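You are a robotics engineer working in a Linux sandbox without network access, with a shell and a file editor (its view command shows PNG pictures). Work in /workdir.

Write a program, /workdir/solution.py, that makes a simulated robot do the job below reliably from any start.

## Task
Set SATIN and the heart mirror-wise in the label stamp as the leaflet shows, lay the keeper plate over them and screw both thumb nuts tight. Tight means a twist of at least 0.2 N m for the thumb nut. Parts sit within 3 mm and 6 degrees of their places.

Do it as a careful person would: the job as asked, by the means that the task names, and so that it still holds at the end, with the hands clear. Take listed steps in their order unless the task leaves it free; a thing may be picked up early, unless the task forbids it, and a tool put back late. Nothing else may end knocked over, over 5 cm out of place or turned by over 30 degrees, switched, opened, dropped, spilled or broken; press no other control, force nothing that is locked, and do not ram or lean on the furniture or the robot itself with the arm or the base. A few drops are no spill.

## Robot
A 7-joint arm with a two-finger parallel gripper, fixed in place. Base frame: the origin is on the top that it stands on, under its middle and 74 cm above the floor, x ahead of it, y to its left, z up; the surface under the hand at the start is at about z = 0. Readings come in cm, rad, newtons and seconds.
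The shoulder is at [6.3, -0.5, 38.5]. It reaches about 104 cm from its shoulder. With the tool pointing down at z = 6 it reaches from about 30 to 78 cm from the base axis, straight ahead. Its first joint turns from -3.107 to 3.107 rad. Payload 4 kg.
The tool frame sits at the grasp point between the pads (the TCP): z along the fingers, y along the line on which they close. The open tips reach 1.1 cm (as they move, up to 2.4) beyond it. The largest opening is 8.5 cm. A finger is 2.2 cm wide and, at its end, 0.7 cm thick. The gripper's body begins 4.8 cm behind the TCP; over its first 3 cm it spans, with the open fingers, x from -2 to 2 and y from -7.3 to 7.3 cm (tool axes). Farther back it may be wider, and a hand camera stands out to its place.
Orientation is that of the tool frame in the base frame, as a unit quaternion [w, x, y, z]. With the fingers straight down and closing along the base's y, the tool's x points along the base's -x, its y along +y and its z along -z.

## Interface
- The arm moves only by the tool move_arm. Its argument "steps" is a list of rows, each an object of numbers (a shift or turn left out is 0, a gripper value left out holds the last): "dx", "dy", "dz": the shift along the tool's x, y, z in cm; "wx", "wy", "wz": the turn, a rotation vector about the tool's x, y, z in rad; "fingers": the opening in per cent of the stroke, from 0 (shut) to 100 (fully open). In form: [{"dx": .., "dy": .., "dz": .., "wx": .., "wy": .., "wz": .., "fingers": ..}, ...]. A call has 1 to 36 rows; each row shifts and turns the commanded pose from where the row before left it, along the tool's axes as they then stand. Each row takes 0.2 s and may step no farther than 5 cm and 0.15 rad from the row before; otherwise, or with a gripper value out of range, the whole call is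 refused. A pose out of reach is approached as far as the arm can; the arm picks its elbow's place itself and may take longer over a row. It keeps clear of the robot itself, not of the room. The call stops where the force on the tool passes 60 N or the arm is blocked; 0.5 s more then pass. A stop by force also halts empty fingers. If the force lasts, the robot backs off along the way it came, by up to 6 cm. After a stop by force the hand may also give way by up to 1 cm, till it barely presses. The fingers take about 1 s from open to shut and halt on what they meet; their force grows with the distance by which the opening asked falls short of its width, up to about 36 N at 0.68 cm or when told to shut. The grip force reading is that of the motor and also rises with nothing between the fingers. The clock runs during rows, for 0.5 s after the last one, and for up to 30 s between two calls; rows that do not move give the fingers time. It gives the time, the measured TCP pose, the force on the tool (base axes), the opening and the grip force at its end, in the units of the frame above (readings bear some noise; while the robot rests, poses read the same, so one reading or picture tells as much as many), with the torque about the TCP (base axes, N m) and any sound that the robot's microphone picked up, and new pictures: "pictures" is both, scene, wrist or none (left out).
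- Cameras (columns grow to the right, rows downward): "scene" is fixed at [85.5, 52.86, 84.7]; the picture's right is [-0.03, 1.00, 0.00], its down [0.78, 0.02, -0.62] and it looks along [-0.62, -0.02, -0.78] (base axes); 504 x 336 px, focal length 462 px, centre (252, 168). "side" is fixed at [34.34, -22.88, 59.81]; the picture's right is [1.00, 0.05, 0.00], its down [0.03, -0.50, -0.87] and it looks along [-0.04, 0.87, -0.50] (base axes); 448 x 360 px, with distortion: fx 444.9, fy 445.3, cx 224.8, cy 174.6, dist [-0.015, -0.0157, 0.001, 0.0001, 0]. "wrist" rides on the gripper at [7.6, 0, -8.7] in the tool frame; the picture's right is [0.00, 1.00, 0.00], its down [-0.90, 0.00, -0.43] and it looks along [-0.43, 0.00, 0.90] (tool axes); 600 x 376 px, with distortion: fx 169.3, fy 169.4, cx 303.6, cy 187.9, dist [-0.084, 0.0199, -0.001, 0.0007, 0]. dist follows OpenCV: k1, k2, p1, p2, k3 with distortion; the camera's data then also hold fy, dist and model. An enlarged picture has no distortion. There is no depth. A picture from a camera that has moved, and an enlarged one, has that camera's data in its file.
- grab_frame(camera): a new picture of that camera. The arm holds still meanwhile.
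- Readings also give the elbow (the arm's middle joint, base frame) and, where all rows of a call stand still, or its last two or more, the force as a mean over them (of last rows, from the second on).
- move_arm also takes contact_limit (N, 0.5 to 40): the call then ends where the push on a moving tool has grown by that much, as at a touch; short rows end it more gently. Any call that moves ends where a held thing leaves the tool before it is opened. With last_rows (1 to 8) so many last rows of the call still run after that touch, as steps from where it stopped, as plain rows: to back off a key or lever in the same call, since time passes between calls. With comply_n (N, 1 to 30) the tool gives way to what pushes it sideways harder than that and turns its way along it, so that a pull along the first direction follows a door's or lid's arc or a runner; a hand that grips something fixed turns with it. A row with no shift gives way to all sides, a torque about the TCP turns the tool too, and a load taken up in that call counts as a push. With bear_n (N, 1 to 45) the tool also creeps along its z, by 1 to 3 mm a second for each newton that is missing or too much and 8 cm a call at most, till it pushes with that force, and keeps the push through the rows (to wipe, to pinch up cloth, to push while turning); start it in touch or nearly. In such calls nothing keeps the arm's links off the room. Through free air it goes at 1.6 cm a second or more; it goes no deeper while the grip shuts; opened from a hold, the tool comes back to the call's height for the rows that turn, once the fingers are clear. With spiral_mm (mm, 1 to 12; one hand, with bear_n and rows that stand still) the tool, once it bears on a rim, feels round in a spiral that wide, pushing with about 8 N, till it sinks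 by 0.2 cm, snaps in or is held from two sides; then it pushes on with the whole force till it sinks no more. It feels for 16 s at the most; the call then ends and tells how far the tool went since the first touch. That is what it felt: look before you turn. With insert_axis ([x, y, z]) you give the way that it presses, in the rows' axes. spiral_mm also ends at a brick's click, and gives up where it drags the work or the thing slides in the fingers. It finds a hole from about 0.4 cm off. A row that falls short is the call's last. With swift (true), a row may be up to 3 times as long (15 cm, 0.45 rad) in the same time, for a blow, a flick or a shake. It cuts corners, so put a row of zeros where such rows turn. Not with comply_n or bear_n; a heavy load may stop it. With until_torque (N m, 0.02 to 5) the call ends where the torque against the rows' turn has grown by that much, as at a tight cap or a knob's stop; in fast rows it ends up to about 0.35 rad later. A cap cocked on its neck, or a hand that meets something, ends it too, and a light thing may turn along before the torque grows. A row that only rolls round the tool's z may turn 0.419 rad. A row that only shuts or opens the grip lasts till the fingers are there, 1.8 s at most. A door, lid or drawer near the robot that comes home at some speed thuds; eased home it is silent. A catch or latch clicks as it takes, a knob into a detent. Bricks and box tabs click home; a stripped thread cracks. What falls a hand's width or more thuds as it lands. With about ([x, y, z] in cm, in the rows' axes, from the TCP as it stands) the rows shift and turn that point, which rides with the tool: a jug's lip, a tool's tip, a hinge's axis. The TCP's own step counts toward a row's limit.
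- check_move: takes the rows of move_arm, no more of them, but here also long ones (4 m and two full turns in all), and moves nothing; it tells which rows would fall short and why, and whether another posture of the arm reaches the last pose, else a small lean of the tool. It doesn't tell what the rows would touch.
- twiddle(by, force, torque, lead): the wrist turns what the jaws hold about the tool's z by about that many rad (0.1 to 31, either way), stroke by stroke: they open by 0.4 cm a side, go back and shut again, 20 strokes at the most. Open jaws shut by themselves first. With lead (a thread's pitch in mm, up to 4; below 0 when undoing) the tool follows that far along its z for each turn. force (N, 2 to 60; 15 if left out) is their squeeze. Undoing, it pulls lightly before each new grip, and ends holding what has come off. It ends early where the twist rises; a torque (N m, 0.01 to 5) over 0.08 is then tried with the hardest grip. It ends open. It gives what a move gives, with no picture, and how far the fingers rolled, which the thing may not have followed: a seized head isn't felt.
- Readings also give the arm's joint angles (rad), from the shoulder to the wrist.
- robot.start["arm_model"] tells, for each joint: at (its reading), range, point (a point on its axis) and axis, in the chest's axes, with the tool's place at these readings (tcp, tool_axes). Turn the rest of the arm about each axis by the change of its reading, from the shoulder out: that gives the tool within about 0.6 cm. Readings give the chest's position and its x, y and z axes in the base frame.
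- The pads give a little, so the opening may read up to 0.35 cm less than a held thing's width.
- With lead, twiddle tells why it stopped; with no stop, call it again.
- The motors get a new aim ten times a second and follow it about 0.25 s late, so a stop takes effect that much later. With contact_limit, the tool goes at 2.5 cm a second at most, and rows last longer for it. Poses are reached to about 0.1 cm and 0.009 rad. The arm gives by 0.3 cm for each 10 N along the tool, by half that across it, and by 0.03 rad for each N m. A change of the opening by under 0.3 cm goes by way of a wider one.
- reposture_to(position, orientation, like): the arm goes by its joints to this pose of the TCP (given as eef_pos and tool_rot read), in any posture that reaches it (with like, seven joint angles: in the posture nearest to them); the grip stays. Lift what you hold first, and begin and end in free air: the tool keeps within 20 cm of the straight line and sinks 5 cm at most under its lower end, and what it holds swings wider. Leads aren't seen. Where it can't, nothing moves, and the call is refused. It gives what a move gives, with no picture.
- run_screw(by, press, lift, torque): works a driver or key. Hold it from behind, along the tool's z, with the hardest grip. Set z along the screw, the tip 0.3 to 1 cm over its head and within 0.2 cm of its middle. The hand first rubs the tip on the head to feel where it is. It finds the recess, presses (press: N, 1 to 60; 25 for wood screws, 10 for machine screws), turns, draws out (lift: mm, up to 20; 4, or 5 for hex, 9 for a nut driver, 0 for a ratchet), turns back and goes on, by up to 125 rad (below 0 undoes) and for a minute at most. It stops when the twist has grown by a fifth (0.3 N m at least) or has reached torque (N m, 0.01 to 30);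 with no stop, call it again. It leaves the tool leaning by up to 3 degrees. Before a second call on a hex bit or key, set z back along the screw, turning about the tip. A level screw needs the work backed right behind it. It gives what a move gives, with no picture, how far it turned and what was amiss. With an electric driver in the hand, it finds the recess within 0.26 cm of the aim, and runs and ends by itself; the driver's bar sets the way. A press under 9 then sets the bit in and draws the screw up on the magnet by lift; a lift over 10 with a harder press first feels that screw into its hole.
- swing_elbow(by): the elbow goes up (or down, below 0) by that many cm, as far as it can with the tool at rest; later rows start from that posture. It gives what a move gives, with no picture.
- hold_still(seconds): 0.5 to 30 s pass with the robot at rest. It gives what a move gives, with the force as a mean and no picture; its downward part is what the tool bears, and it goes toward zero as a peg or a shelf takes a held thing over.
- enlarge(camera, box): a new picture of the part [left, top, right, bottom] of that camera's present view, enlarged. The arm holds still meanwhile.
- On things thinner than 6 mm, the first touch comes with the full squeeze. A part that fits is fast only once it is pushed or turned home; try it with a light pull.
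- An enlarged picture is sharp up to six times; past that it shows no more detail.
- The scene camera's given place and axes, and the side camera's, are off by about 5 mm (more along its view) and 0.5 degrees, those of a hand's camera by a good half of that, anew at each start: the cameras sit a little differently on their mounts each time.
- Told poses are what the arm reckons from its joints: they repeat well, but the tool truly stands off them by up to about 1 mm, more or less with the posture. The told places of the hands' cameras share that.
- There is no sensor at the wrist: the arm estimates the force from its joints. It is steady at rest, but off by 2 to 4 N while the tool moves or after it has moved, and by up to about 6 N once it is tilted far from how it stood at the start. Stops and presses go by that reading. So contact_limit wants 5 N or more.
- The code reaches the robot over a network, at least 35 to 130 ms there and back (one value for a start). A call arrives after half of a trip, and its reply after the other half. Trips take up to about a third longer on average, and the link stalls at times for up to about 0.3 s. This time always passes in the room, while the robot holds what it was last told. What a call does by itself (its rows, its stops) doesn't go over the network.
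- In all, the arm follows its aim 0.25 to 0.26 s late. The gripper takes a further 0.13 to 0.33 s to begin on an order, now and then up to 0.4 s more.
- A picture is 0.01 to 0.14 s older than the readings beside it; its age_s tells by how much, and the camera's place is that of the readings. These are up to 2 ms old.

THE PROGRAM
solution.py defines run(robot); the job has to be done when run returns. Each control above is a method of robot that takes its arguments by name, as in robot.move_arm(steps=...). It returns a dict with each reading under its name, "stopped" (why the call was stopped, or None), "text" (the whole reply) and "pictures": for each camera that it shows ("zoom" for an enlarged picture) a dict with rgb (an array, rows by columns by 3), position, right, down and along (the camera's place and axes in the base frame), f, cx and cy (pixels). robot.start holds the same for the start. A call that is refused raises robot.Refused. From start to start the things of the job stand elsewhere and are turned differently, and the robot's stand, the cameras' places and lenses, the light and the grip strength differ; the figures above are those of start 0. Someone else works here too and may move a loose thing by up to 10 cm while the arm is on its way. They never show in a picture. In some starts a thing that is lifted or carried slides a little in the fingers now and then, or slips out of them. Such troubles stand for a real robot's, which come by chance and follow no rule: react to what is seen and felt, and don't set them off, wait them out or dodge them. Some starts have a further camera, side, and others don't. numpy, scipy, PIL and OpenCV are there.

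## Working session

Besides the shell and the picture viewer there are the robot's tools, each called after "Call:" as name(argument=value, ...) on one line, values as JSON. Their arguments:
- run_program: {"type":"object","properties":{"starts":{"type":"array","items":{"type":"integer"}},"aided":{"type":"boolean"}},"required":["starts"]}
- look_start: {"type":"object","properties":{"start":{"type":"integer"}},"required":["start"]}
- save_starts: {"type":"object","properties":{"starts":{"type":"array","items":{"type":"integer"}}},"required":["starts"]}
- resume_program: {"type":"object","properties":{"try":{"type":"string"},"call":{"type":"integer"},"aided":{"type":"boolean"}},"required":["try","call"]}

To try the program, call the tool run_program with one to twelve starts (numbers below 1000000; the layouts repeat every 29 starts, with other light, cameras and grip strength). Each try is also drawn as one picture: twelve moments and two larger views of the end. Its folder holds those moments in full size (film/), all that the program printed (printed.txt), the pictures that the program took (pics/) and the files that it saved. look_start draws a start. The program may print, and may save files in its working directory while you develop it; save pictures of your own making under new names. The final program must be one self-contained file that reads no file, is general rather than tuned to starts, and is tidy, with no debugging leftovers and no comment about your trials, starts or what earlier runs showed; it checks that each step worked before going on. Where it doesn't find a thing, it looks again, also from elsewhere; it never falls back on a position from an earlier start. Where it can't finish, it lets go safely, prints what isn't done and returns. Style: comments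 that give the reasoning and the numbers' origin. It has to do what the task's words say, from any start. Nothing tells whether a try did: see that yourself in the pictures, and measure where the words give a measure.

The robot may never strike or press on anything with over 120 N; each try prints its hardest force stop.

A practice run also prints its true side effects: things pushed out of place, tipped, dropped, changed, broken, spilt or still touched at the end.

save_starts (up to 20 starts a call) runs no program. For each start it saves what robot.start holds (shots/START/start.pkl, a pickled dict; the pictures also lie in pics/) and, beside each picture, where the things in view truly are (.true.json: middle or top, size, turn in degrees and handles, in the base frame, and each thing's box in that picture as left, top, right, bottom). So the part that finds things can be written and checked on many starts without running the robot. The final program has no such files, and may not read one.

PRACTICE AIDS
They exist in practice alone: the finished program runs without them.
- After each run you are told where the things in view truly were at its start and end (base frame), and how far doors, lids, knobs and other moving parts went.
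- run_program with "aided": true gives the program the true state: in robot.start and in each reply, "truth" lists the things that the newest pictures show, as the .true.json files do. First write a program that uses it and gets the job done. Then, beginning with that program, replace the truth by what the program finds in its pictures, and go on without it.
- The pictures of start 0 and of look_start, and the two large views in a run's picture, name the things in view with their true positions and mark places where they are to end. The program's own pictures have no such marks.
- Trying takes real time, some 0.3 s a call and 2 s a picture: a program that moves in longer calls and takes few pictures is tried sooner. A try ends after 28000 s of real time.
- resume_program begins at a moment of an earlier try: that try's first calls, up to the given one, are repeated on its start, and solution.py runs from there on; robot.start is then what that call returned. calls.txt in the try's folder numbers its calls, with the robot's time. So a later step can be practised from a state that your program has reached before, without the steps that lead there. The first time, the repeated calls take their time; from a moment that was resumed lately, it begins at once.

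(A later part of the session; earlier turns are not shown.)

```bash
cd /workdir && cat dev/build.sh && dev/build.sh final && cmp solution.py dev/final_v3.py && echo same; wc -l src/*.py; grep -n "TIGHT\|def turn_nut\|def over_nut\|def feel_gap\|def steps_left\|\.tight" src/*.py
```

```text
#!/bin/bash
# build.sh [extra files]: dev build with the harness; "final" builds the clean program
cd /workdir
if [ "$1" = final ]; then cat src/*.py > solution.py; else cat src/*.py "$@" dev/harness.py > solution.py; fi
python3 -m py_compile solution.py && wc -l solution.py
2456 solution.py
same
    15 src/0_head.py
   134 src/a_geometry.py
    50 src/b_hand.py
   264 src/c_fit.py
   201 src/d_parts.py
   420 src/e_seeing.py
   200 src/f_arm.py
   238 src/g_bench.py
   257 src/h_search.py
   203 src/i_grips.py
   107 src/j_handling.py
   367 src/k_job.py
  2456 total
src/d_parts.py:128:        self.tight = 0         # and how many of those ended at the full torque
src/k_job.py:11:TIGHT = 0.3            # N m: half as much again as asked, since the torque is only an estimate
src/k_job.py:196:    def over_nut(self, nut, grip):
src/k_job.py:201:    def feel_gap(self, nut):
src/k_job.py:213:    def turn_nut(self, nut):
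src/k_job.py:235:        why = arm.take(arm.robot.twiddle(by=float(by), force=60 if near else 15, torque=TIGHT, lead=10 * THREAD_PITCH))
src/k_job.py:239:        nut.tight += height < NEARLY_DOWN + 0.1 and "rose to the torque" in (why or "")
src/k_job.py:252:    def steps_left(self):
src/k_job.py:260:        return left + ["screw a thumb nut tight"] * (len(NUT_SEATS) - sum(nut.tight > 1 for nut in nuts))
src/k_job.py:314:            self.turn_nut(min(nuts, key=lambda nut: (nut.tight, nut.turns > 0, -nut.seat[2, 3])))
```

```bash
cd /workdir && cat src/k_job.py
```

```text
# ---------------------------------------------------------------- the job

KEEPER_SEAT = shift(z=SHOULDER + KEEPER_THICK)
NUT_SEATS = [shift(x, 0, SHOULDER + KEEPER_THICK) for x in (STUD_X, -STUD_X)]
# The slot is 0.24 cm longer than the row, so each block is within 0.12 cm of its place even
# with the whole row pushed up to the right end.
BLOCK_SEATS = [shift(x=SLOT_HALF[0] - 0.02 - BLOCK_WIDTH * (k + 0.5)) for k in range(len(WORD))]
THREAD_PITCH = 0.125   # as on any 8 mm stud
THREAD_START = 0.75    # a nut slips over the stud's plain tip and meets the thread this far over its seat
NEARLY_DOWN = 0.2      # a nut's height is felt to within about this much, as the arm gives
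TIGHT = 0.3            # N m: half as much again as asked, since the torque is only an estimate
PATIENCE = 24          # steps in a row that may bring the job no further
ON_HOLDER = vec(0.5, 0.5, 0.1, 0.005, 0.005, 0.1)   # how far the holder may be from where it was last seen


class Job:
    def __init__(self, robot):
        self.arm = Arm(robot)
        self.bench = Bench(self.arm)
        self.search = Search(self.bench)
        self.planner = Planner(self.bench)
        self.handler = Handler(self.bench, self.planner)
        self.unchecked = False   # whether what is built in has to be looked at again
        self.flaw = None         # what the last such look found wrong under the nuts

    # ---- bringing a part to its seat

    def see_holder(self, point):
        """Measures the holder anew from where the hand is, in a picture round the point."""
        bench = self.bench
        view = bench.picture(point, 9)
        T, mark = fit_level(bench.holder.shape, bench.holder.pose, view, 0.8, spread=ON_HOLDER)
        if mark < STILL_THERE:
            bench.holder.sure = False
            raise Mishap("the holder is no longer where it was")
        bench.place_holder(T)
        return view

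    def sight(self):
        """Measures the held part and the holder from one camera pose, so that the errors of the
        camera and of the arm drop out of their relative pose."""
        bench = self.bench
        close = self.handler.measure_grip()
        if close is None:
            self.arm.failed.append(self.arm.tool)
            raise Mishap(f"the {bench.held} doesn't show in the fingers as it should")
        wide = self.see_holder(0.4 * bench.held.middle + 0.6 * bench.holder.pose[:3, 3])
        bench.place_holder(fit(bench.holder.shape, bench.holder.pose, [wide, close],
                               vec(0.1, 0.1, 0.1, 0.003, 0.003, 0.01), (0.06, 0.04, 0.03)))

    def tool_for(self, seat, offset=(0, 0, 0)):
        """The tool pose that puts the held part at an offset, in the holder's axes, from a seat."""
        return self.bench.holder.pose @ shift(*offset) @ seat @ inv(self.bench.in_hand)

    def height_over(self, seat):
        return (inv(self.bench.holder.pose) @ self.arm.tool @ self.bench.in_hand)[2, 3] - seat[2, 3]

    def line_up(self, seat, offsets):
        """Carries the held part to each of the offsets from its seat and takes a sight there."""
        bench, arm = self.bench, self.arm
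        for i, offset in enumerate(offsets):
            if i == 0:
                bench.go(self.tool_for(seat, offset))
            else:
                arm.follow([self.tool_for(seat, (*offset[:2], self.height_over(seat)))])
                bench.check_hold()
                touched = arm.feel_to(self.tool_for(seat, offset))
                bench.check_hold()
                if touched:
                    raise Mishap(f"the {bench.held} met something on its way down")
            self.sight()
            T = self.tool_for(seat)
            # The pads are soft, so they may graze what stands beside the seat.
            if not arm.reaches(T) or bench.room([T], self.handler.grip.width, bench.solids()) < -0.1:
                raise Mishap(f"the {bench.held} has slid too far in the fingers")

    def lower(self, seat, along, rim, within):
        """Lowers the held part into its seat, whose rim is that high, until it lands.
        If it lands on the rim, it feels round for the way in."""
        bench, arm = self.bench, self.arm
        arm.settle(self.tool_for(seat, (along, 0, rim + 0.2)), within)
        for spiral_mm in (2, 3, None):
            arm.feel_to(shift(z=-0.3 - self.height_over(seat)) @ arm.aim, 0.15)
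            bench.check_hold()
            # The height reads up to 0.3 too much; what a part can catch on is 0.55 up or more.
            if self.height_over(seat) < 0.42:
                return
            if spiral_mm:
                arm.feel_in(8, spiral_mm)
        raise Mishap(f"the {bench.held} doesn't go into its place")

    def leave(self, seat):
        """Lets go of the part in its seat and lifts the hand clear."""
        part = self.bench.held
        self.handler.let_go()
        self.bench.seat(part, seat)
        self.arm.rise(5.5)

    def set_block(self, seat, last):
        arm = self.arm
        # A block enters clear of its neighbour and then slides up to it, which closes the row.
        # The last one has only the row's play to enter in.
        along = -0.1 if last else -0.35
        self.line_up(seat, [(-0.4, 0, STUD_TOP + 1.4), (-0.4, 0, RAIL_TOP + 0.3)])
        self.lower(seat, along, RAIL_TOP, vec(0.05, 0.025, 0.1, 0.02, 0.02, 0.012))
        if not last:
            height = self.height_over(seat) + 0.08
            arm.follow([self.tool_for(seat, (along, 0, height))])
            arm.feel_to(self.tool_for(seat, (0.1, 0, height)), 0.1)
        self.leave(seat)

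    def lay_keeper(self, seat):
        bench, rim = self.bench, STUD_TOP - SHOULDER
        # Right over the holder the plate hides it, so the sights are taken from beside it.
        others = bench.furniture() + bench.solids()
        poses = {y: self.tool_for(seat, (0, y, rim + 1.2)) for y in (-5, 5)}
        y = max(poses, key=lambda y: self.arm.reaches(poses[y]) + 0.01 * bench.room([poses[y]], FULL_OPENING, others))
        self.line_up(seat, [(0, y, rim + 1.2), (0, 0.8 * y, rim + 0.6)])
        self.arm.follow([self.tool_for(seat, (0, 0, rim + 0.6))])
        bench.check_hold()
        self.lower(seat, 0, rim, vec(0.04, 0.04, 0.1, 0.02, 0.02, 0.005))
        self.leave(seat)

    def put_nut_on(self, seat):
        seat = shift(z=THREAD_START) @ seat
        rim = STUD_TOP - seat[2, 3]
        self.line_up(seat, [(0, 0, rim + 2.5), (0, 0, rim + 0.4)])
        self.lower(seat, 0, rim, vec(0.03, 0.03, 0.1, 0.02, 0.02, 0.1))
        self.leave(seat)

    def build_in(self, part, seat):
        """Takes a part to its seat if one grip can do that; else it brings the part within reach."""
        plan = self.planner.to_seat(part, seat)
        if plan is None:
            self.handler.bring_in(part)
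            return
        last = seat is BLOCK_SEATS[-1]
        seat = inv(self.bench.holder.pose) @ plan.target   # turned as the grip will take it
        self.handler.pick(part, plan)
        if part.kind is BLOCK:
            self.set_block(seat, last)
        elif part.kind is KEEPER:
            self.lay_keeper(seat)
        else:
            self.put_nut_on(seat)
        self.unchecked = part.kind is not NUT

    # ---- checking what is built in

    def screens_for(self, part):
        """What may hide a part that is built in: the other such parts and the rails."""
        bench = self.bench
        return moved_boxes(bench.holder.pose, HOLDER.shape.boxes[1:]) + [
            solid for other in bench.parts if other.seat is not None and other is not part for solid in other.solids]

    def sits_right(self, part, view):
        """Whether a view shows a block or the keeper plate in its seat, and a block's glyph as it should be."""
        screens = self.screens_for(part)
        T, mark = fit_level(part.shape, part.pose, view, 0.5, screens, vec(0.3, 0.3, 0.1, 0.03, 0.03, 0.1))
        off = np.abs(twist_between(part.pose, T))
        if part.kind is BLOCK:
            glyph, read, match = read_glyph(T, view)
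            if match > 0.8 and (glyph != part.glyph or (read[:3, 1] @ T[:3, 1] < 0 and glyph not in SAME_UPSIDE_DOWN)):
                return False
        # The task allows 0.3 cm and 0.1 rad; along the slot the row's play comes on top of that.
        tilt = 0.08 if part.kind is BLOCK else 0.03
        return mark > STILL_THERE and np.all(off < (0.35, 0.22, 0.3, 0.08, tilt, 0.08))

    def check_seats(self):
        """Looks at the row, or at the keeper plate once that is on. What doesn't sit right as seen
        from either side counts as loose again, and so does all that was set after it."""
        bench = self.bench
        row = sorted((part for part in bench.of(BLOCK) if part.seat is not None), key=lambda part: -part.seat[0, 3])
        suspects = [part for part in bench.of(KEEPER) if part.seat is not None] or row
        inward = bench.holder.pose[:3, 1] * np.sign(-bench.holder.pose[:3, 1] @ bench.board[:3, 1])
        for side in (inward, -inward, bench.holder.pose[:3, 0]):
            if suspects and bench.go_to_look(bench.holder.middle, 18, Z + 0.4 * side):
                view = self.see_holder(bench.holder.middle)
                if suspects[0].kind is BLOCK:
                    view = bench.picture(np.mean([part.middle for part in suspects], 0), 2 + 0.7 * len(row))
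                suspects = [part for part in suspects if not self.sits_right(part, view)]
        self.unchecked, self.flaw = False, None
        if suspects and any(nut.seat is not None for nut in bench.of(NUT)):
            self.flaw = "the keeper plate doesn't lie flat on the row"
        elif suspects:
            for part in row[row.index(suspects[0]):] if suspects[0] in row else suspects:
                bench.seat(part, None)
                part.sure = False
            raise Mishap(f"the {suspects[0]} doesn't sit right")

    # ---- the nuts

    def note_gap(self, nut, height):
        self.bench.seat(nut, shift(z=NUT_SEATS[0][2, 3] + height - nut.seat[2, 3]) @ nut.seat)

    def over_nut(self, nut, grip):
        """The tool pose for a grip on a nut, right on its stud's axis, with about the present roll."""
        poses = [flat(*nut.pose[:3, 3], a) @ grip.tool for a in np.arange(24) * np.pi / 12]
        return min(poses, key=lambda T: abs(self.arm.polar(T)[5] - np.clip(self.arm.roll, -2, 2)))

    def feel_gap(self, nut):
        """How far a nut stands over its seat, felt with the shut fingers on its top."""
        arm = self.arm
        self.note_gap(nut, 0)
        T = self.over_nut(nut, Grip(Y, -Z, Z * NUT_HEIGHT, 0))
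        arm.grip(0)
        arm.follow([shift(z=THREAD_START + 0.8) @ T])
        arm.feel_to(shift(z=-0.6) @ T, 0.15)
        height = arm.tool[2, 3] - T[2, 3]
        arm.rise(0.8)
        return height

    def turn_nut(self, nut):
        """Takes a nut anew and turns it on by a few strokes. The plate rests on the blocks, between
        the studs, so a nut that got ahead of the other would lever the plate's far end up."""
        bench, arm = self.bench, self.arm
        grip = Grip(Y, -Z, Z * NUT_GRIP, 2 * NUT_RADIUS)
        bench.go(shift(z=5.5) @ self.over_nut(nut, grip))
        self.see_holder(bench.holder.middle)
        height = self.feel_gap(nut)
        if not nut.turns and height < NEARLY_DOWN + 0.08:
            bench.seat(nut, None)
            nut.sure = False
            raise Mishap("the thumb nut hasn't met the thread of its stud")
        self.note_gap(nut, height)
        T = self.over_nut(nut, grip)
        arm.grip(grip.width + 1)
        if arm.feel_to(T) and gap(arm.tool, T) > 0.25:
            bench.holder.sure = False
            raise Mishap("the fingers met something on the way to the thumb nut")
        arm.settle(T, vec(0.04, 0.04, 0.08, 0.015, 0.015, 0.1))
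        # Long turns (14 rad fill one call) bring it to near the plate; then short ones, gripping hard.
        near = height < NEARLY_DOWN + 0.1
        by = 5.0 if near else min((height - NEARLY_DOWN) * 2 * np.pi / THREAD_PITCH, 14.0)
        why = arm.take(arm.robot.twiddle(by=float(by), force=60 if near else 15, torque=TIGHT, lead=10 * THREAD_PITCH))
        height -= abs(arm.reply["fingers rolled"]) * THREAD_PITCH / (2 * np.pi)
        self.note_gap(nut, height)
        nut.turns += 1
        nut.tight += height < NEARLY_DOWN + 0.1 and "rose to the torque" in (why or "")
        arm.rise(5.5)

    def move_holder(self):
        plan = self.planner.to_workplace()
        if plan is None:
            self.bench.holder.sure = False
            raise Mishap("the holder can't be brought to where it can be worked on")
        self.handler.pick(self.bench.holder, plan)
        self.handler.put_down(plan.target)

    # ---- the order of things

    def steps_left(self):
        """What is still to do, in the leaflet's order."""
        seated = [part for part in self.bench.parts if part.seat is not None]
        nuts = [part for part in seated if part.kind is NUT]
        left = [f"set the {glyph} block" for glyph in WORD if all(part.glyph != glyph for part in seated)]
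        left += ["lay the keeper plate"] * all(part.kind is not KEEPER for part in seated)
        left += ["put a thumb nut on"] * (len(NUT_SEATS) - len(nuts))
        # A stop by torque counts once a second one, after the other nut's turn, has borne it out.
        return left + ["screw a thumb nut tight"] * (len(NUT_SEATS) - sum(nut.tight > 1 for nut in nuts))

    def next_part(self):
        """The part to build in next and its seat. While the wanted letter hasn't been read on
        any block, it is a block that lies down."""
        bench = self.bench
        loose = {kind: [part for part in bench.of(kind) if part.seat is None] for kind in (BLOCK, KEEPER, NUT)}
        if loose[BLOCK]:
            k = len(WORD) - len(loose[BLOCK])
            blocks = [part for glyph in (WORD[k], None) for part in loose[BLOCK] if part.glyph == glyph]
            if not blocks:
                raise Stuck(f"there is no {WORD[k]} block")
            return blocks[0], BLOCK_SEATS[k]
        if loose[KEEPER]:
            return loose[KEEPER][0], KEEPER_SEAT
        taken = [part.seat for part in bench.of(NUT) if part.seat is not None]
        return loose[NUT][0], next(seat for seat in NUT_SEATS if all(gap(seat, other) > 5 for other in taken))

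    def in_the_way(self):
        """Loose parts that lie on the holder, the one farthest from the row's start first."""
        holder = self.bench.holder
        places = {part: apply(inv(holder.pose), part.middle) for part in self.bench.parts
                  if part.seat is None and part is not holder}
        return sorted((part for part, place in places.items() if np.all(np.abs(place[:2]) < BASE_HALF)),
                      key=lambda part: places[part][0])

    def holder_is_ready(self):
        """An empty holder has to lie well; one that is partly filled is only moved if it must be."""
        T = self.bench.holder.pose
        if any(part.seat is not None for part in self.bench.parts):
            return self.planner.workable(T, -1)
        return self.planner.workable(T, 0) and T[2, 2] > np.cos(0.012)

    def step(self):
        """Does the next thing that the state of the bench calls for."""
        bench = self.bench
        astray = [part for part in bench.parts if not part.sure]
        nuts = [nut for nut in bench.of(NUT) if nut.seat is not None]
        if bench.board is None:
            self.search.find_board()
        elif astray:
            self.unchecked |= astray[0].kind is HOLDER
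            self.search.locate(astray[0])
        elif any(self.search.missing(kind) for kind in WANTED):
            self.search.survey()
        elif bench.held is not None:
            self.handler.empty_hand()
        elif self.in_the_way():
            self.handler.bring_in(self.in_the_way()[0])
        elif not self.holder_is_ready():
            self.move_holder()
        elif self.unchecked:
            self.check_seats()
        elif len(nuts) == len(NUT_SEATS):
            self.turn_nut(min(nuts, key=lambda nut: (nut.tight, nut.turns > 0, -nut.seat[2, 3])))
            self.unchecked = not self.steps_left()
        else:
            self.build_in(*self.next_part())

    def back_off(self):
        """Lifts the hand out from among the parts."""
        if self.arm.tool[2, 3] < 10:
            self.arm.rise(5)
        self.bench.check_hold()

    def do(self):
        fewest, idle, mishap = np.inf, 0, None
        while self.steps_left() or self.unchecked:
            if len(self.steps_left()) < fewest:
                fewest, idle = len(self.steps_left()), 0
            # Looking for parts doesn't count: each mishap may put several of them in doubt.
            idle += mishap is not None or all(part.sure for part in self.bench.parts)
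            if idle > PATIENCE:
                raise Stuck(mishap or "the job gets no further")
            try:
                if mishap is not None:
                    self.back_off()
                mishap = None
                self.step()
            except (Mishap, self.arm.robot.Refused, np.linalg.LinAlgError) as trouble:
                print(f"Trying again: {trouble}.")
                mishap = trouble

    def withdraw(self):
        """Leaves the hand empty, open and clear of everything."""
        bench, arm = self.bench, self.arm
        try:
            if bench.held is not None:
                self.back_off()
                self.handler.empty_hand()
        except (Mishap, arm.robot.Refused):
            if bench.held is not None:
                arm.feel_to(shift(z=-arm.tool[2, 3]) @ arm.aim, 0.3)
                self.handler.let_go()
        arm.rise(max(16 - arm.tool[2, 3], 0))
        arm.grip(FULL_OPENING)


def run(robot):
    job = Job(robot)
    try:
        job.do()
        outcome = f"Not right: {job.flaw}." if job.flaw else (
            "Done: SATIN and the heart are set, the keeper plate is on and both thumb nuts are tight.")
    except Exception as trouble:  # whatever ends the job, the hand still has to let go and get clear
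        outcome = f"Stopped: {trouble}. Not done: {', '.join(job.steps_left()) or 'the last check'}."
    job.withdraw()
    print(outcome)
```

```bash
cd /workdir && cat src/f_arm.py; cat dev/x_torque.py
```

```text
# ---------------------------------------------------------------- the arm

UPPER_ARM, FOREARM, HAND_LENGTH = 42.08, 31.43, 30.95   # between the joints of robot.start["arm_model"]
WRIST_SPAN = (26.0, 71.3)    # shoulder to wrist, just inside what the elbow's range allows
WRIST_BEND = 1.95            # the sixth joint ends at 2.04
DOWN = np.diag([1.0, -1.0, -1.0])
ROW_SHIFT, ROW_TURN, MOST_ROWS = 3.5, 0.14, 36
TOUCH = 9.0                  # N: well over the 2 to 4 N that the force reading errs by on the move


def rows_along(start, path, row_shift=ROW_SHIFT):
    """The rows of move_arm that lead from one pose through others in straight lines."""
    rows = []
    for goal in path:
        twist = twist_between(start, goal)
        n = int(np.ceil(max(np.linalg.norm(twist[:3]) / row_shift, np.linalg.norm(twist[3:]) / ROW_TURN, 1e-6)))
        for i in range(n):
            step = twist_between(nudge(start, twist * i / n), nudge(start, twist * (i + 1) / n))
            rows.append(dict(zip(("dx", "dy", "dz", "wx", "wy", "wz"), map(float, step))))
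        start = goal
    return rows


class Arm:
    """The robot's controls in terms of poses. It keeps track of the commanded pose (aim), from
    which rows count, beside the measured one (tool)."""

    def __init__(self, robot):
        self.robot = robot
        start = robot.start
        self.chest, self.model = pose(np.array(start["chest axes"]).T, start["chest position"]), start["arm_model"]
        joints = apply(self.chest, self.model["point"])
        self.shoulder = vec(*joints[0, :2], joints[1, 2])
        self.lens = start["pictures"]["wrist"]
        self.mount = pose(CAMERA_AXES, CAMERA_PLACE)
        self.failed = []   # poses that the hand didn't get to, or at which it got no hold
        self.take(start)

    def take(self, reply, aim=None):
        """Notes a reply. After a stop the robot counts from where the tool got to."""
        w, x, y, z = reply["tool_rot"]
        self.tool = pose(Rotation.from_quat((x, y, z, w)).as_matrix(), reply["eef_pos"])
        self.width, self.joints = reply["grip_width"], reply["joint angles"]
        self.aim = self.tool if aim is None or reply["stopped"] else aim
        # The fifth and seventh joints together tell which way round the hand is wound.
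        wound = self.joints[4] + self.joints[6]
        self.roll = wound + wrap(self.polar(self.tool)[5] - wound)
        self.reply = reply
        return reply["stopped"]

    # Poses as the arm sees them: bearing and distance from its first axis, height, the hand's
    # lean (two numbers), and its roll, which is 0 with the camera outward and the last joint centred.

    def polar(self, T):
        dx, dy = T[:2, 3] - self.shoulder[:2]
        bearing = np.arctan2(dy, dx)
        R = rot(-Z * bearing) @ T[:3, :3]
        lean = swing(-Z, R[:, 2])
        return vec(bearing, np.hypot(dx, dy), T[2, 3], *rotvec(lean)[:2], yaw_of(lean.T @ R))

    def cartesian(self, bearing, radius, z, lean_x, lean_y, roll):
        R = rot(Z * bearing) @ rot((lean_x, lean_y, 0)) @ rot(Z * roll) @ DOWN
        return pose(R, (*(self.shoulder[:2] + radius * vec(np.cos(bearing), np.sin(bearing))), z))

    def radius(self, points):
        return np.linalg.norm(np.asarray(points)[..., :2] - self.shoulder[:2], axis=-1)

    def outward(self, point):
        return unit(vec(*(point[:2] - self.shoulder[:2]), 0))

    def forearm(self, T):
        """The forearm's direction at a pose, with the elbow up; None if the wrist doesn't get there."""
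        way = T[:3, 3] - HAND_LENGTH * T[:3, 2] - self.shoulder
        span = np.linalg.norm(way)
        if not WRIST_SPAN[0] < span < WRIST_SPAN[1] or np.hypot(*way[:2]) < 18:
            return None
        way /= span
        along = (UPPER_ARM ** 2 - FOREARM ** 2 + span ** 2) / (2 * span)
        elbow = along * way + np.sqrt(UPPER_ARM ** 2 - along ** 2) * unit(Z - way[2] * way)
        return unit(span * way - elbow)

    def reaches(self, T):
        forearm = self.forearm(T)
        return forearm is not None and angle(forearm, T[:3, 2]) < WRIST_BEND

    @property
    def flipped(self):
        """Whether the wrist has turned over, as it may where the hand passes near the forearm's line.
        The sixth joint then bends backward for a hand that points down, and reaches no longer holds."""
        forearm, across = self.forearm(self.tool), np.cross(Z, self.outward(self.tool[:3, 3]))
        return self.joints[5] < 0 and forearm is not None and np.cross(forearm, self.tool[:3, 2]) @ across > 0.5

    def strain(self, T):
        """A cost for awkward poses: a leaning hand, a roll that the elbow has to help with, and
        likeness to a pose that has failed, so that a new try is made in another way."""
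        _, _, _, lean_x, lean_y, roll = self.polar(T)
        beyond = max(abs(roll) - 2.0, 0)
        failures = sum(gap(T, other) < 8 and np.abs(T - other)[:3, :3].max() < 0.25 for other in self.failed)
        return (1.5 * lean_x ** 2 + lean_y ** 2 + 0.02 * roll ** 2 + 0.7 * failures
                + beyond ** 2 * (0.3 + 3 * np.hypot(lean_x, lean_y)))

    def fingers_at(self, opening):
        return float(np.clip(100 * opening / FULL_OPENING, 0, 100))

    def follow(self, path, opening=None, row_shift=ROW_SHIFT, free=False, **options):
        """Moves through the poses and comes to rest; returns why it stopped early, or None."""
        rows = rows_along(self.aim, path, row_shift) + [{}]
        if opening is not None:
            rows[0]["fingers"] = self.fingers_at(opening)
        for first in range(0, len(rows), MOST_ROWS):
            batch, aim = rows[first:first + MOST_ROWS], self.aim
            for row in batch:
                aim = nudge(aim, [row.get(key, 0.0) for key in ("dx", "dy", "dz", "wx", "wy", "wz")])
            if self.take(self.robot.move_arm(steps=[row or {"dz": 0.0} for row in batch], **options), aim):
                break
            if self.off_aim(6):  # a row fell short and ended the call, so the other rows no longer fit
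                self.aim = self.tool
                break
        stopped = self.reply["stopped"]
        # In free air the tool ends within 0.1 cm of where it is truly aimed, though a new load takes
        # it a second or two. If it stays farther off, the commanded pose isn't where aim has it:
        # calls that press or twiddle move it.
        if free and self.off_aim():
            self.take(self.robot.hold_still(seconds=2), self.aim)
            if self.off_aim():
                self.aim = self.tool
        return stopped

    def off_aim(self, times=1):
        miss = twist_between(self.aim, self.tool) / times
        return np.linalg.norm(miss[:3]) > 0.2 or np.linalg.norm(miss[3:]) > 0.015

    def set_joints(self, joints):
        """Goes by the joints to the posture with these angles."""
        T, model = self.chest, self.model
        for wanted, at, point, axis in zip(joints, model["at"], model["point"], model["axis"]):
            T = T @ pose(rot(vec(*axis) * (wanted - at)), point) @ pose(p=-vec(*point))
        T = T @ pose(np.array(model["tool_axes"]).T, model["tcp"])
        x, y, z, w = Rotation.from_matrix(T[:3, :3]).as_quat().tolist()
        like = [float(wanted) for wanted in joints]
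        return self.take(self.robot.reposture_to(position=T[:3, 3].tolist(), orientation=[w, x, y, z], like=like))

    def feel_to(self, goal, row_shift=0.4):
        """Moves toward a goal until the hand or its load touches something, and tells if it did.
        A stop takes effect 0.25 s late, so the shorter the rows, the softer the touch."""
        return bool(self.follow([goal], row_shift=row_shift, contact_limit=TOUCH))

    def feel_in(self, force, spiral_mm):
        """Bears down on the rim of a hole and circles until what the hand holds sinks in."""
        axis = [float(v) for v in self.tool[:3, :3].T @ -Z]
        self.take(self.robot.move_arm(steps=[{"dz": 0.0}] * 5, bear_n=force, spiral_mm=spiral_mm, insert_axis=axis))
        # The arm gives by about 0.05 cm for each newton; this takes the push off again.
        self.rise(0.06 * force)

    def rise(self, height):
        return self.follow([shift(z=height) @ self.aim], free=True)

    def grip(self, opening):
        """Sets the fingers and waits for them; 0 is the hardest grip."""
        rows = [{"fingers": self.fingers_at(opening)}]
        self.take(self.robot.move_arm(steps=rows), self.aim)

    def settle(self, goal, within, tries=5):
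        """Brings the measured pose closer to a goal than one move does (0.1 cm), by aiming off.
        within holds the misses allowed, as a twist."""
        for _ in range(tries):
            miss = twist_between(self.tool, goal)
            if np.all(np.abs(miss) < within):
                return
            # Only what is out of bounds is mended, so that the rest stays as it is.
            if self.follow([nudge(self.aim, 0.8 * miss * (np.abs(miss) > 0.5 * within))]):
                return

    def picture(self, point=None, radius=None):
        """A wrist picture: all of it, or enlarged round a point."""
        box = None
        if point is not None:
            x, y, depth = apply(inv(self.tool @ self.mount), point)
            height, width = self.lens["rgb"].shape[:2]
            scale = self.lens["f"] / max(depth, 1.0)
            # Enlarging more than six times shows no more.
            half = vec(width, height) / 2 * np.clip(2 * radius * scale / height, 1 / 6, 0.98)
            centre = np.clip(vec(x, y) * scale + (self.lens["cx"], self.lens["cy"]), half, (width, height) - half)
            box = [int(v) for v in np.r_[centre - half, centre + half]]
        if box:
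            picture = self.robot.enlarge(camera="wrist", box=box)["pictures"]["zoom"]
        else:
            picture = self.robot.grab_frame(camera="wrist")["pictures"]["wrist"]
        # The picture's axes are told to more places than tool_rot is.
        tool = pose(told_camera(picture)[:3, :3] @ CAMERA_AXES.T, self.tool[:3, 3])
        view = View(picture, tool @ self.mount, moved_boxes(tool, hand_screens(self.width)))
        view.tool = tool
        return view


def told_camera(picture):
    axes = np.c_[picture["right"], picture["down"], picture["along"]]
    return pose(Rotation.from_matrix(axes).as_matrix(), picture["position"])




def run(robot):
    robot.start['pictures'] = {'wrist': None}; robot.start.setdefault('arm_model', {'at': [0.78767, 0.53774, -0.16249, 1.42367, 0.08884, 1.18578, 2.18061], 'range': [[-3.05433, 3.05433], [-2.19911, 2.19911], [-3.05433, 3.05433], [0.03491, 2.53073], [-3.05433, 3.05433], [-2.04204, 2.04204], [-3.05433, 3.05433]], 'point': [[6.0, 0.0, -12.83], [6.38, -0.38, 0.0], [14.43, 6.81, 18.07], [21.53, 14.82, 36.2], [32.09, 31.05, 28.45], [37.7, 39.12, 24.49], [37.69, 39.15, 7.75]], 'axis': [[0.0, 0.0, 1.0], [-0.7087, 0.7055, 0.0], [-0.3613, -0.3629, -0.8589], [-0.7974, 0.5977, 0.0828], [-0.5311, -0.7603, 0.374], [-0.8197, 0.5728, 0.0005], [-0.0005, -0.0017, 1.0]], 'slides': [False, False, False, False, False, False, False], 'tcp': [37.7, 39.18, -6.46], 'tool_axes': [[-1.0, 0.0001, -0.0005], [0.0001, 1.0, 0.0017], [0.0005, 0.0017, -1.0]]})
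    arm = Arm(robot)
    def things(cam='wrist'):
        return robot.grab_frame(camera=cam)['truth']
    nut = [t for t in things() if t['name'] == 'thumb nut'][0]
    c = vec(*nut['centre']); grip = Grip(Y, -Z, Z * NUT_GRIP, 2 * NUT_RADIUS)
    T = min((flat(c[0], c[1], c[2] - 0.8, a) @ grip.tool for a in np.arange(24) * np.pi / 12), key=lambda T: abs(arm.polar(T)[5]))
    arm.follow([shift(z=9) @ T], 3.6, free=True); arm.feel_to(T); arm.settle(T, vec(0.04, 0.04, 0.08, 0.015, 0.015, 0.1))
    T = arm.aim
    for held, step, n in ((False, 0.05, 12), (True, 0.05, 12), (True, 0.2, 6)):
        for lim in ((0.05, 0.1, 0.15, 0.2, 0.3) if not held else (0.15, 0.2, 0.3, 0.4, 0.5, 0.7)):
            out = []
            for rep in range(4):
                if held: arm.grip(0)
                y0 = yaw_of(arm.tool); t0 = arm.reply['torque'][2]
                s = arm.take(robot.move_arm(steps=[{'wz': step}] * n, until_torque=lim))
                out.append(f"{'STOP' if s else 'run'} {wrap(y0 - yaw_of(arm.tool)):.2f} {arm.reply['torque'][2]:.2f}")
                if held: arm.grip(3.6)
                arm.follow([T])
            tr = things(); k = min((t for t in tr if t['name'] == 'thumb nut'), key=lambda t: np.linalg.norm(vec(*t['centre']) - c))
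            print(held, step, lim, ' | '.join(out), 'nut', k['yaw'], [t['yaw'] for t in tr if t['name'] == 'type holder'])
    arm.rise(9)
```

```bash
cd /workdir && sed -n 1,135p src/d_parts.py; grep -n "NUT_GRIP" src/*.py; cat src/b_hand.py; cat dev/harness.py
```

```text
# ---------------------------------------------------------------- the kit
# The sizes were measured on enlarged pictures of the kit, taken from several sides.

BOARD_TOP = 1.2                      # the board's top over the table
BOARD_HALF = (36.0, 29.0)            # x runs along the leaflet, y toward it
LEAFLET_FOOT = 8.7                   # board y of the leaflet's lower edge
LEAFLET_RISE = (19.3, 26.5)          # how far back and up it runs from there
LEAFLET_HALF = 21.0

# Holder: origin in the middle of the slot's floor, x along it, the print on the -y side.
BASE_HALF, BASE_THICK, FEET = (9.02, 3.5), 1.2, 0.4
SLOT_HALF, RAIL_HALF, RAIL_TOP = (4.92, 1.26), (5.4, 1.75), 0.81
STUD_X, STUD_RADIUS, STUD_TOP = 6.735, 0.4, 3.8

# Block: origin in the middle of its foot, y toward the top of the glyph.
BLOCK_WIDTH, BLOCK_DEPTH, HEAD_HALF = 1.6, 2.4, (0.748, 0.803)
SHOULDER, FACE, GLYPH_TOP = 2.0, 2.79, 3.04

# Keeper plate: origin in the middle of its top.
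KEEPER_HALF, KEEPER_THICK, WINDOW_HALF = (8.64, 2.3), 0.5, (4.95, 0.875)
REST_HEIGHT = 1.2                    # the two wooden rests that it lies on at first

# Thumb nut: origin in the middle of its underside, a narrower collar in which the bore is chamfered.
NUT_RADIUS, NUT_HEIGHT, BORE_RADIUS = 1.3, 1.6, 0.42
COLLAR_RADIUS, COLLAR_HEIGHT, CHAMFER_RADIUS = 0.82, 0.5, 0.5

# The leaflet's order, from the holder's right end to its left.
WORD = ("S", "A", "T", "I", "N", "heart")
SAME_UPSIDE_DOWN = ("S", "I", "N")


def frame_boxes(outer, inner, z0, z1):
    """The four bars of a rectangular frame."""
    z, h = (z0 + z1) / 2, (z1 - z0) / 2
    bars = []
    for side in (-1, 1):
        bars.append(box((0, side * (outer[1] + inner[1]) / 2, z), (outer[0], (outer[1] - inner[1]) / 2, h)))
        bars.append(box((side * (outer[0] + inner[0]) / 2, 0, z), ((outer[0] - inner[0]) / 2, outer[1], h)))
    return bars


def holder_shape():
    shape = Shape(0.35)
    shape.cuboid(*BASE_HALF, -BASE_THICK, 0, spacing=0.5)
    shape.cuboid(*RAIL_HALF, 0, RAIL_TOP, solid=False)
    shape.cuboid(*SLOT_HALF, 0, RAIL_TOP, solid=False)
    shape.boxes += frame_boxes(RAIL_HALF, SLOT_HALF, 0, RAIL_TOP)
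    for x in (-STUD_X, STUD_X):
        shape.posts.append((x, STUD_RADIUS, 0, STUD_TOP - 0.06))
        shape.circle(x, 0.345, STUD_TOP, 16)
    return shape


def block_shape():
    shape = Shape(0.15)
    shape.cuboid(BLOCK_WIDTH / 2, BLOCK_DEPTH / 2, 0, SHOULDER)
    shape.cuboid(*HEAD_HALF, SHOULDER, FACE)
    return shape


def keeper_shape():
    shape = Shape(0.35)
    shape.cuboid(*KEEPER_HALF, -KEEPER_THICK, 0, solid=False)
    shape.cuboid(*WINDOW_HALF, -KEEPER_THICK, 0, solid=False)
    shape.boxes += frame_boxes(KEEPER_HALF, WINDOW_HALF, -KEEPER_THICK, 0)
    for x in (-STUD_X, STUD_X):
        shape.circle(x, 0.453, 0, 16)
    return shape


def nut_shape():
    # The dark bore is its one sharp edge; the knurled rim is ragged and often faint.
    shape = Shape(0.2)
    shape.circle(0, BORE_RADIUS, NUT_HEIGHT, 48, facing=1)
    shape.circle(0, NUT_RADIUS - 0.1, NUT_HEIGHT, 32)
    shape.circle(0, NUT_RADIUS - 0.05, COLLAR_HEIGHT, 24)
    shape.circle(0, COLLAR_RADIUS, 0, 24)
    shape.circle(0, CHAMFER_RADIUS, 0, 48, facing=-1)
    shape.posts.append((0, NUT_RADIUS - 0.02, COLLAR_HEIGHT, NUT_HEIGHT - 0.1))
    shape.posts.append((0, COLLAR_RADIUS, 0, COLLAR_HEIGHT))
    return shape


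def ring(radius):
    shape = Shape(1)
    shape.circle(0, radius, 0, 90)
    return shape


class Kind:
    """What all parts of one sort share: edges to fit, solids to keep clear of, a middle."""

    def __init__(self, name, shape, solids, rest):
        self.name, self.shape, self.solids = name, shape, solids
        self.rest = rest  # the origin's height over what the part stands on
        self.hull = np.vstack([corners(solid) for solid in solids])
        self.middle = (self.hull.min(0) + self.hull.max(0)) / 2
        self.size = np.linalg.norm(self.hull - self.middle, axis=1).max()
        self.frame = min(self.size + 1, 8)  # the radius of a close picture of it


HOLDER = Kind("type holder", holder_shape(), [
    box((0, 0, -(BASE_THICK + FEET) / 2), (*BASE_HALF, (BASE_THICK + FEET) / 2)),
    box((0, 0, RAIL_TOP / 2), (*RAIL_HALF, RAIL_TOP / 2)),
    box((-STUD_X, 0, STUD_TOP / 2), (STUD_RADIUS, STUD_RADIUS, STUD_TOP / 2)),
    box((STUD_X, 0, STUD_TOP / 2), (STUD_RADIUS, STUD_RADIUS, STUD_TOP / 2))], BASE_THICK + FEET)
BLOCK = Kind("block", block_shape(), [
    box((0, 0, SHOULDER / 2), (BLOCK_WIDTH / 2, BLOCK_DEPTH / 2, SHOULDER / 2)),
    box((0, 0, (SHOULDER + GLYPH_TOP) / 2), (*HEAD_HALF, (GLYPH_TOP - SHOULDER) / 2))], 0.0)
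KEEPER = Kind("keeper plate", keeper_shape(), [
    box((0, 0, -KEEPER_THICK / 2), (*KEEPER_HALF, KEEPER_THICK / 2))], KEEPER_THICK)
NUT = Kind("thumb nut", nut_shape(), [
    (flat(0, 0, NUT_HEIGHT / 2, k * np.pi / 4), vec(NUT_RADIUS, 0.54, NUT_HEIGHT / 2))
    for k in range(4)], 0.0)


class Part:
    """One thing on the bench, as last seen."""

    def __init__(self, kind, T, glyph=None):
        self.kind, self.pose = kind, T
        self.shape, self.boxes = kind.shape, kind.solids  # the holder's grow as it fills
        self.glyph = glyph     # a block's letter, once it is read
        self.sure = True       # False from when it may have moved until it is seen again
        self.missed_at = None  # the pose at which the last look before a grip didn't show it
        self.seat = None       # its pose in the holder, once it is built in
        self.turns = 0         # how many times a nut has been turned on its stud
        self.tight = 0         # and how many of those ended at the full torque

    def __str__(self):
        return f"{self.glyph} block" if self.glyph else self.kind.name

    @property
    def middle(self):
        return apply(self.pose, self.kind.middle)
src/i_grips.py:4:NUT_GRIP = 0.75   # the fingertips' height on a nut: they stay 0.2 cm over the glyphs when it is down
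src/i_grips.py:59:        return [(Grip(T[:3, 1], -Z, Z * NUT_GRIP, 2 * NUT_RADIUS), [seat @ T for T in turns]) for T in turns]
src/k_job.py:217:        grip = Grip(Y, -Z, Z * NUT_GRIP, 2 * NUT_RADIUS)
# ---------------------------------------------------------------- the hand
# All in the tool frame. The sizes are the data sheet's, or were taken from pictures of the hand.

FULL_OPENING = 8.5
CAMERA_AXES = Rotation.from_matrix(np.c_[(0, 1, 0), (-0.9027, 0, -0.4303), (-0.4303, 0, 0.9027)]).as_matrix()
CAMERA_PLACE = vec(7.6, 0, -8.7)


def tip_reach(width):
    """How far the fingertips stand beyond the TCP: they swing on 5.7 cm links as they close."""
    return min(2.4, np.sqrt(5.7 ** 2 - (width / 2 - 0.51) ** 2) - 3.2)


@functools.lru_cache(maxsize=64)
def hand_spheres(width):
    """Balls that fill the hand and wrist at an opening, as rows of x, y, z and radius.
    Those of the pads are true to size; the larger ones include up to 0.5 cm to spare."""
    h, t = width / 2, tip_reach(width)
    balls = [(0, 0, -10.5, 4.6), (0, 0, -15, 4.9), (0, 0, -20, 5.1), (0, 0, -25.5, 5.3), (0, 0, -31, 6),
             (8.1, 0, -9.9, 2.3), (-4.8, 0, -9.5, 2.8)]
    for side in (-1, 1):
        for x, back in itertools.product((-1, -0.33, 0.33, 1), (0.1, 0.7, 1.4, 2.1)):
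            balls += [(x, side * (h + 0.1), t - back, 0.1), (x, side * (h + 0.6), t - back, 0.1)]
        for x in (-0.45, 0.45):
            balls += [(x, side * (h + 1), t - 1.3, 0.35), (x, side * (h + 1), t - 2.1, 0.35),
                      (x, side * (h + 1), t - 3.3, 0.9), (x, side * (h + 2.2), t - 5.2, 1.3),
                      (x, side * (0.45 * h + 4), t - 7.6, 1.7), (x, side * 2.2, -6.9, 2)]
        balls.append((6, side * 2.7, -15, 2.8))
    return np.array(balls)


def swept_balls(poses, width, load=None):
    """The middles and radii of the hand's balls, and of a load's points, at all of these poses."""
    balls = hand_spheres(round(width, 1))
    if load is not None:
        balls = np.vstack([balls, np.c_[load, np.zeros(len(load))]])
    return np.vstack([apply(T, balls[:, :3]) for T in poses]), np.tile(balls[:, 3], len(poses))


def hand_screens(width):
    """Boxes round what the wrist camera sees of the hand."""
    h, t = width / 2, tip_reach(width)
    boxes = [box((0, 0, -8.3), (2.1, 7.3, 4))]
    for side in (-1, 1):
        boxes += [box((0, side * (h + 0.45), t - 1.9), (1.22, 0.55, 2.05)),
                  box((0, side * (h + 1), t - 2), (0.9, 0.5, 1.2)),
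                  box((0, side * (h + 1.7), t - 4.9), (1.7, 1.8, 2.2))]
    return boxes



# ================= development harness (not part of the final program)
import json as _js, traceback as _tb, time as _time, builtins as _bi
np.set_printoptions(precision=3, suppress=True, linewidth=200)
re_skip = __import__('re').compile(r'joints allow|[0-9.]+ times|taken|stopped in')
class _Rec:
    def __init__(s, robot):
        s._r = robot; s.start = robot.start; s.Refused = robot.Refused; s.log = []; s.clock = robot.start['clock']; s.truth = {}; s.n = 0; s.npic = 0; s.pics = []
        s._keep('start', {}, robot.start)
    def _keep(s, name, kw, r):
        q = dict(r)
        if q.get('pictures'):
            q['pictures'] = {c: dict(p, rgb=None) for c, p in q['pictures'].items()}
            s.npic += 1
            if name != 'start': s.pics.append(dict(n=s.n, eef=list(s.eef), width=s.width, truth=r.get('truth')))
        if 'eef_pos' in q: s.eef, s.width = q['eef_pos'], q['grip_width']
        s.log.append((name, kw, q)); s.clock = r.get('clock', s.clock)
        if r.get('truth'): s.last_truth = r['truth']
    def __getattr__(s, name):
        f = getattr(s._r, name)
        def g(**kw):
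            r = f(**kw); s.n += 1; s._keep(name, kw, r)
            if name == 'hold_still': dbg('   WAIT', s.log[-2][2].get('eef_pos'), r['eef_pos'], s.log[-2][2].get('joint angles'), r['joint angles'], s.log[-2][2].get('text', '').split('|')[0][:0], [l for l in s.log[-2][2].get('text', '').split('\n') if 'short' in l or 'row' in l])
            for k_ in r:
                if not re_skip.match(k_) and k_ not in ('stopped','clock','eef_pos','tool_rot','force','torque','grip_width','grasp_force','joint angles','elbow','chest position','chest axes','text','pictures','truth','mean force','fingers rolled','strokes','sound'): dbg('   KEY', k_, str(r[k_])[:120])
            if r.get('stopped') or r.get('sound'): dbg('   STOP', name, {k: v for k, v in kw.items() if k != 'steps'}, str(r.get('stopped')).split('; the commanded')[0][:200], r.get('sound', ''), r.get('force'))
            return r
        return g
_R = None
_TXT = []
def dbg(*a):
    _TXT.append((f'[{_R.n} {_R.clock:.0f}s] ' if _R else '') + ' '.join(map(str, a)))
def print(*a):
    dbg('PRINT', *a)
    if not a[0].startswith('Trying'): _bi.print(f'[{_R.n}]', sum('PRINT Trying' in t for t in _TXT), 'mishaps', a[0][:5] if a[0].startswith('Done') else a[0][:70])
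def _wrap(owner, name, show):
    f = getattr(owner, name) if not isinstance(owner, dict) else owner[name]
    def g(*a, **k):
        r = f(*a, **k)
        try: show(r, *a, **k)
        except Exception: _tb.print_exc()
        return r
    if isinstance(owner, dict): owner[name] = g
    else: setattr(owner, name, g)
def _p(T): return None if T is None else f'{np.round(T[:3,3],2)} yaw {np.degrees(yaw_of(T)):.1f} tilt {np.degrees(angle(T[:3,2],Z)):.1f}'
def _vs(part):
    if part is None: return ''
    best = None
    for t in getattr(_R, 'last_truth', []):
        d = np.linalg.norm(np.array(t['centre']) - part.middle)
        if best is None or d < best[0]: best = (d, t)
    return '' if best is None else f"| true {best[1]['name']} off {np.round(part.middle-best[1]['centre'],2)} yaw {best[1].get('yaw')} tilt {best[1].get('tilt')}"
_wrap(Search, 'examine', lambda r, s, kind, guess: dbg('examine', kind.name, np.round(guess[:3,3],1), '->', r, _p(r.pose) if r else '', _vs(r)))
0 and _wrap(globals(), 'fit_level', lambda r, kind, *a, **k: dbg('   fit_level', kind.name, _p(r[0]), round(r[1],2)))
_wrap(globals(), 'fit_upright_block', lambda r, *a, **k: dbg('   upright', r[1], round(r[2],2)))
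_wrap(globals(), 'fit_flat_nut', lambda r, *a, **k: dbg('   flat nut', _p(r[0]), round(r[1],2), _M[-2:]))
_wrap(globals(), 'fit_tumbled', lambda r, *a, **k: dbg('   any', _p(r[0]), round(r[1],2)))
_wrap(globals(), 'calibrate', lambda r, m, *a, **k: dbg('   calibrate', twist_between(m, r[0]), _p(r[1])))
_wrap(globals(), 'print_contrast', lambda r, *a, **k: r is not None and dbg('   print', round(r,2)))
_wrap(globals(), 'fit_board', lambda r, b, *a, **k: dbg('   board', _p(b), '->', _p(r)))
for _n in ('spot_patches', 'spot_nuts', 'spot_plates'):
    _wrap(globals(), _n, lambda r, *a, _n=_n, **k: dbg('  ', _n, [(round(float(m),2), *map(float,np.round(T[:3,3],0))) for m, T in r[:10]]))
_wrap(Planner, 'cheapest', lambda r, s, part, *a: dbg('plan', part, r and (round(r.cost,2), r.opening, r.askew, 'pick', s.arm.polar(r.tool_at(part)), 'place', s.arm.polar(r.target @ r.grip.tool), 'tilt', round(angle(r.target[:3,2],Z),2))))
def _off(s, seat): return (inv(s.bench.holder.pose) @ s.arm.tool @ s.bench.in_hand)[:3, 3] - seat[:3, 3]
_M = []
_wrap(globals(), 'support', lambda r, *a, **k: _M.append(round(r, 2)))
_wrap(Handler, 'confirm', lambda r, s, part: dbg('   confirm', part, _M[-1], _vs(part)))
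_wrap(Handler, 'pick', lambda r, s, part, plan: dbg('   picked', part, s.arm.width, s.arm.reply['grasp_force']))
_wrap(Handler, 'measure_grip', lambda r, s: dbg('   in hand', s.bench.held, _M[-2:], twist_between(inv(s.grip.tool), s.bench.in_hand)))
_wrap(Job, 'lower', lambda r, s, seat, *a: dbg('   lowered', _off(s, seat), s.arm.reply["force"]))
_wrap(Arm, 'feel_in', lambda r, s, *a: dbg('   FELT', a))
def _see(f):
    def g(s, point):
        T = s.bench.holder.pose
        try: return f(s, point)
        finally: dbg('   holder', _M[-1], twist_between(T, s.bench.holder.pose))
    return g
Job.see_holder = _see(Job.see_holder)
_wrap(Bench, 'unwind', lambda r, s: dbg('   UNWOUND', s.arm.joints, s.arm.tool[:3, 3]))
_wrap(Bench, 'travel', lambda r, s, goal, *a: (not r or s.arm.flipped) and dbg('   SHORT' if not r else '   FLIPPED', s.arm.joints, s.arm.polar(goal), s.arm.polar(s.arm.tool), [l for l in s.arm.reply['text'].split('\n') if 'short' in l]))
_real_run = run
def run(robot):
    global _R
    _R = _Rec(robot); t = _time.process_time()
    try: _real_run(_R)
    except Exception: dbg(_tb.format_exc()); _bi.print(_tb.format_exc()[-250:])
    finally:
        open('pics.txt', 'w').write(_js.dumps(_R.pics, default=lambda o: np.asarray(o).tolist()))
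        open('log.txt', 'w').write('\n'.join(f"{i} {n} { {k: (len(v) if k == 'steps' else v) for k, v in kw.items()} } " + ' '.join(f'{k}={r.get(k)}' for k in ('clock', 'eef_pos', 'force', 'torque', 'grip_width', 'grasp_force', 'stopped', 'joint angles')) for i, (n, kw, r) in enumerate(_R.log)))
        dbg('END calls', _R.n, 'pics', _R.npic, 'cpu', round(_time.process_time() - t))
        open('dbg.txt', 'w').write('\n'.join(_TXT) + '\n')
```

```bash
cd /workdir && ls; ls tries 2>/dev/null | tail -30; ls dev
```

```text
__pycache__
dev
pics
runs
shots
solution.py
src
start0
a.png
b.png
base0.py
build.sh
dump.py
e1.py
exp.py
final_v1.py
final_v2.py
final_v3.py
gl.py
harness.py
head.py
j_job_old.txt
joints.py
lay.py
lib.py
m0.png
m1.png
m2.png
measure.py
measure2.py
measure3.py
mosaic.py
mount1008.pkl
nuts.py
sheet.py
show.sh
src_before_tidy
stand.py
sub.py
t_a.py
t_b.py
t_board.py
t_c.py
t_flip.py
t_flip2.py
t_flip3.py
t_keeper.py
t_plan.py
t_sidenut.py
t_tiles.py
t_tumble.py
tr.py
unused.py
x_1008.py
x_drop.py
x_fresh.py
x_nutflip.py
x_once.py
x_posture.py
x_survey.py
x_thread.py
x_torque.py
```

```bash
cd /workdir && ls runs | tail -30; for d in runs/030_start10*; do echo $d; grep "twiddle" $d/log.txt | tail -5 | cut -c1-60,150-330; grep -o "grasp_force=[0-9.]*" $d/log.txt | cut -d= -f2 | sort -n | tail -1; done 2>/dev/null | head -120
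```

```text
026_start1015
026_start1016
026_start1017
026_start1018
026_start1019
026_start1020
026_start1021
026_start1022
026_start1023
029_start1021
030_start1024
030_start1025
030_start1026
030_start1027
030_start1028
030_start1029
030_start1030
030_start1031
030_start1032
030_start1033
030_start1034
030_start1035
031_start1024
032_start1030
033_start1035
034_start1024
035_start1030
036_start1035
037_start1030
038_start1030
runs/030_start1024
runs/030_start1025
runs/030_start1026
runs/030_start1027
runs/030_start1028
runs/030_start1029
runs/030_start1030
runs/030_start1031
runs/030_start1032
runs/030_start1033
runs/030_start1034
runs/030_start1035
```

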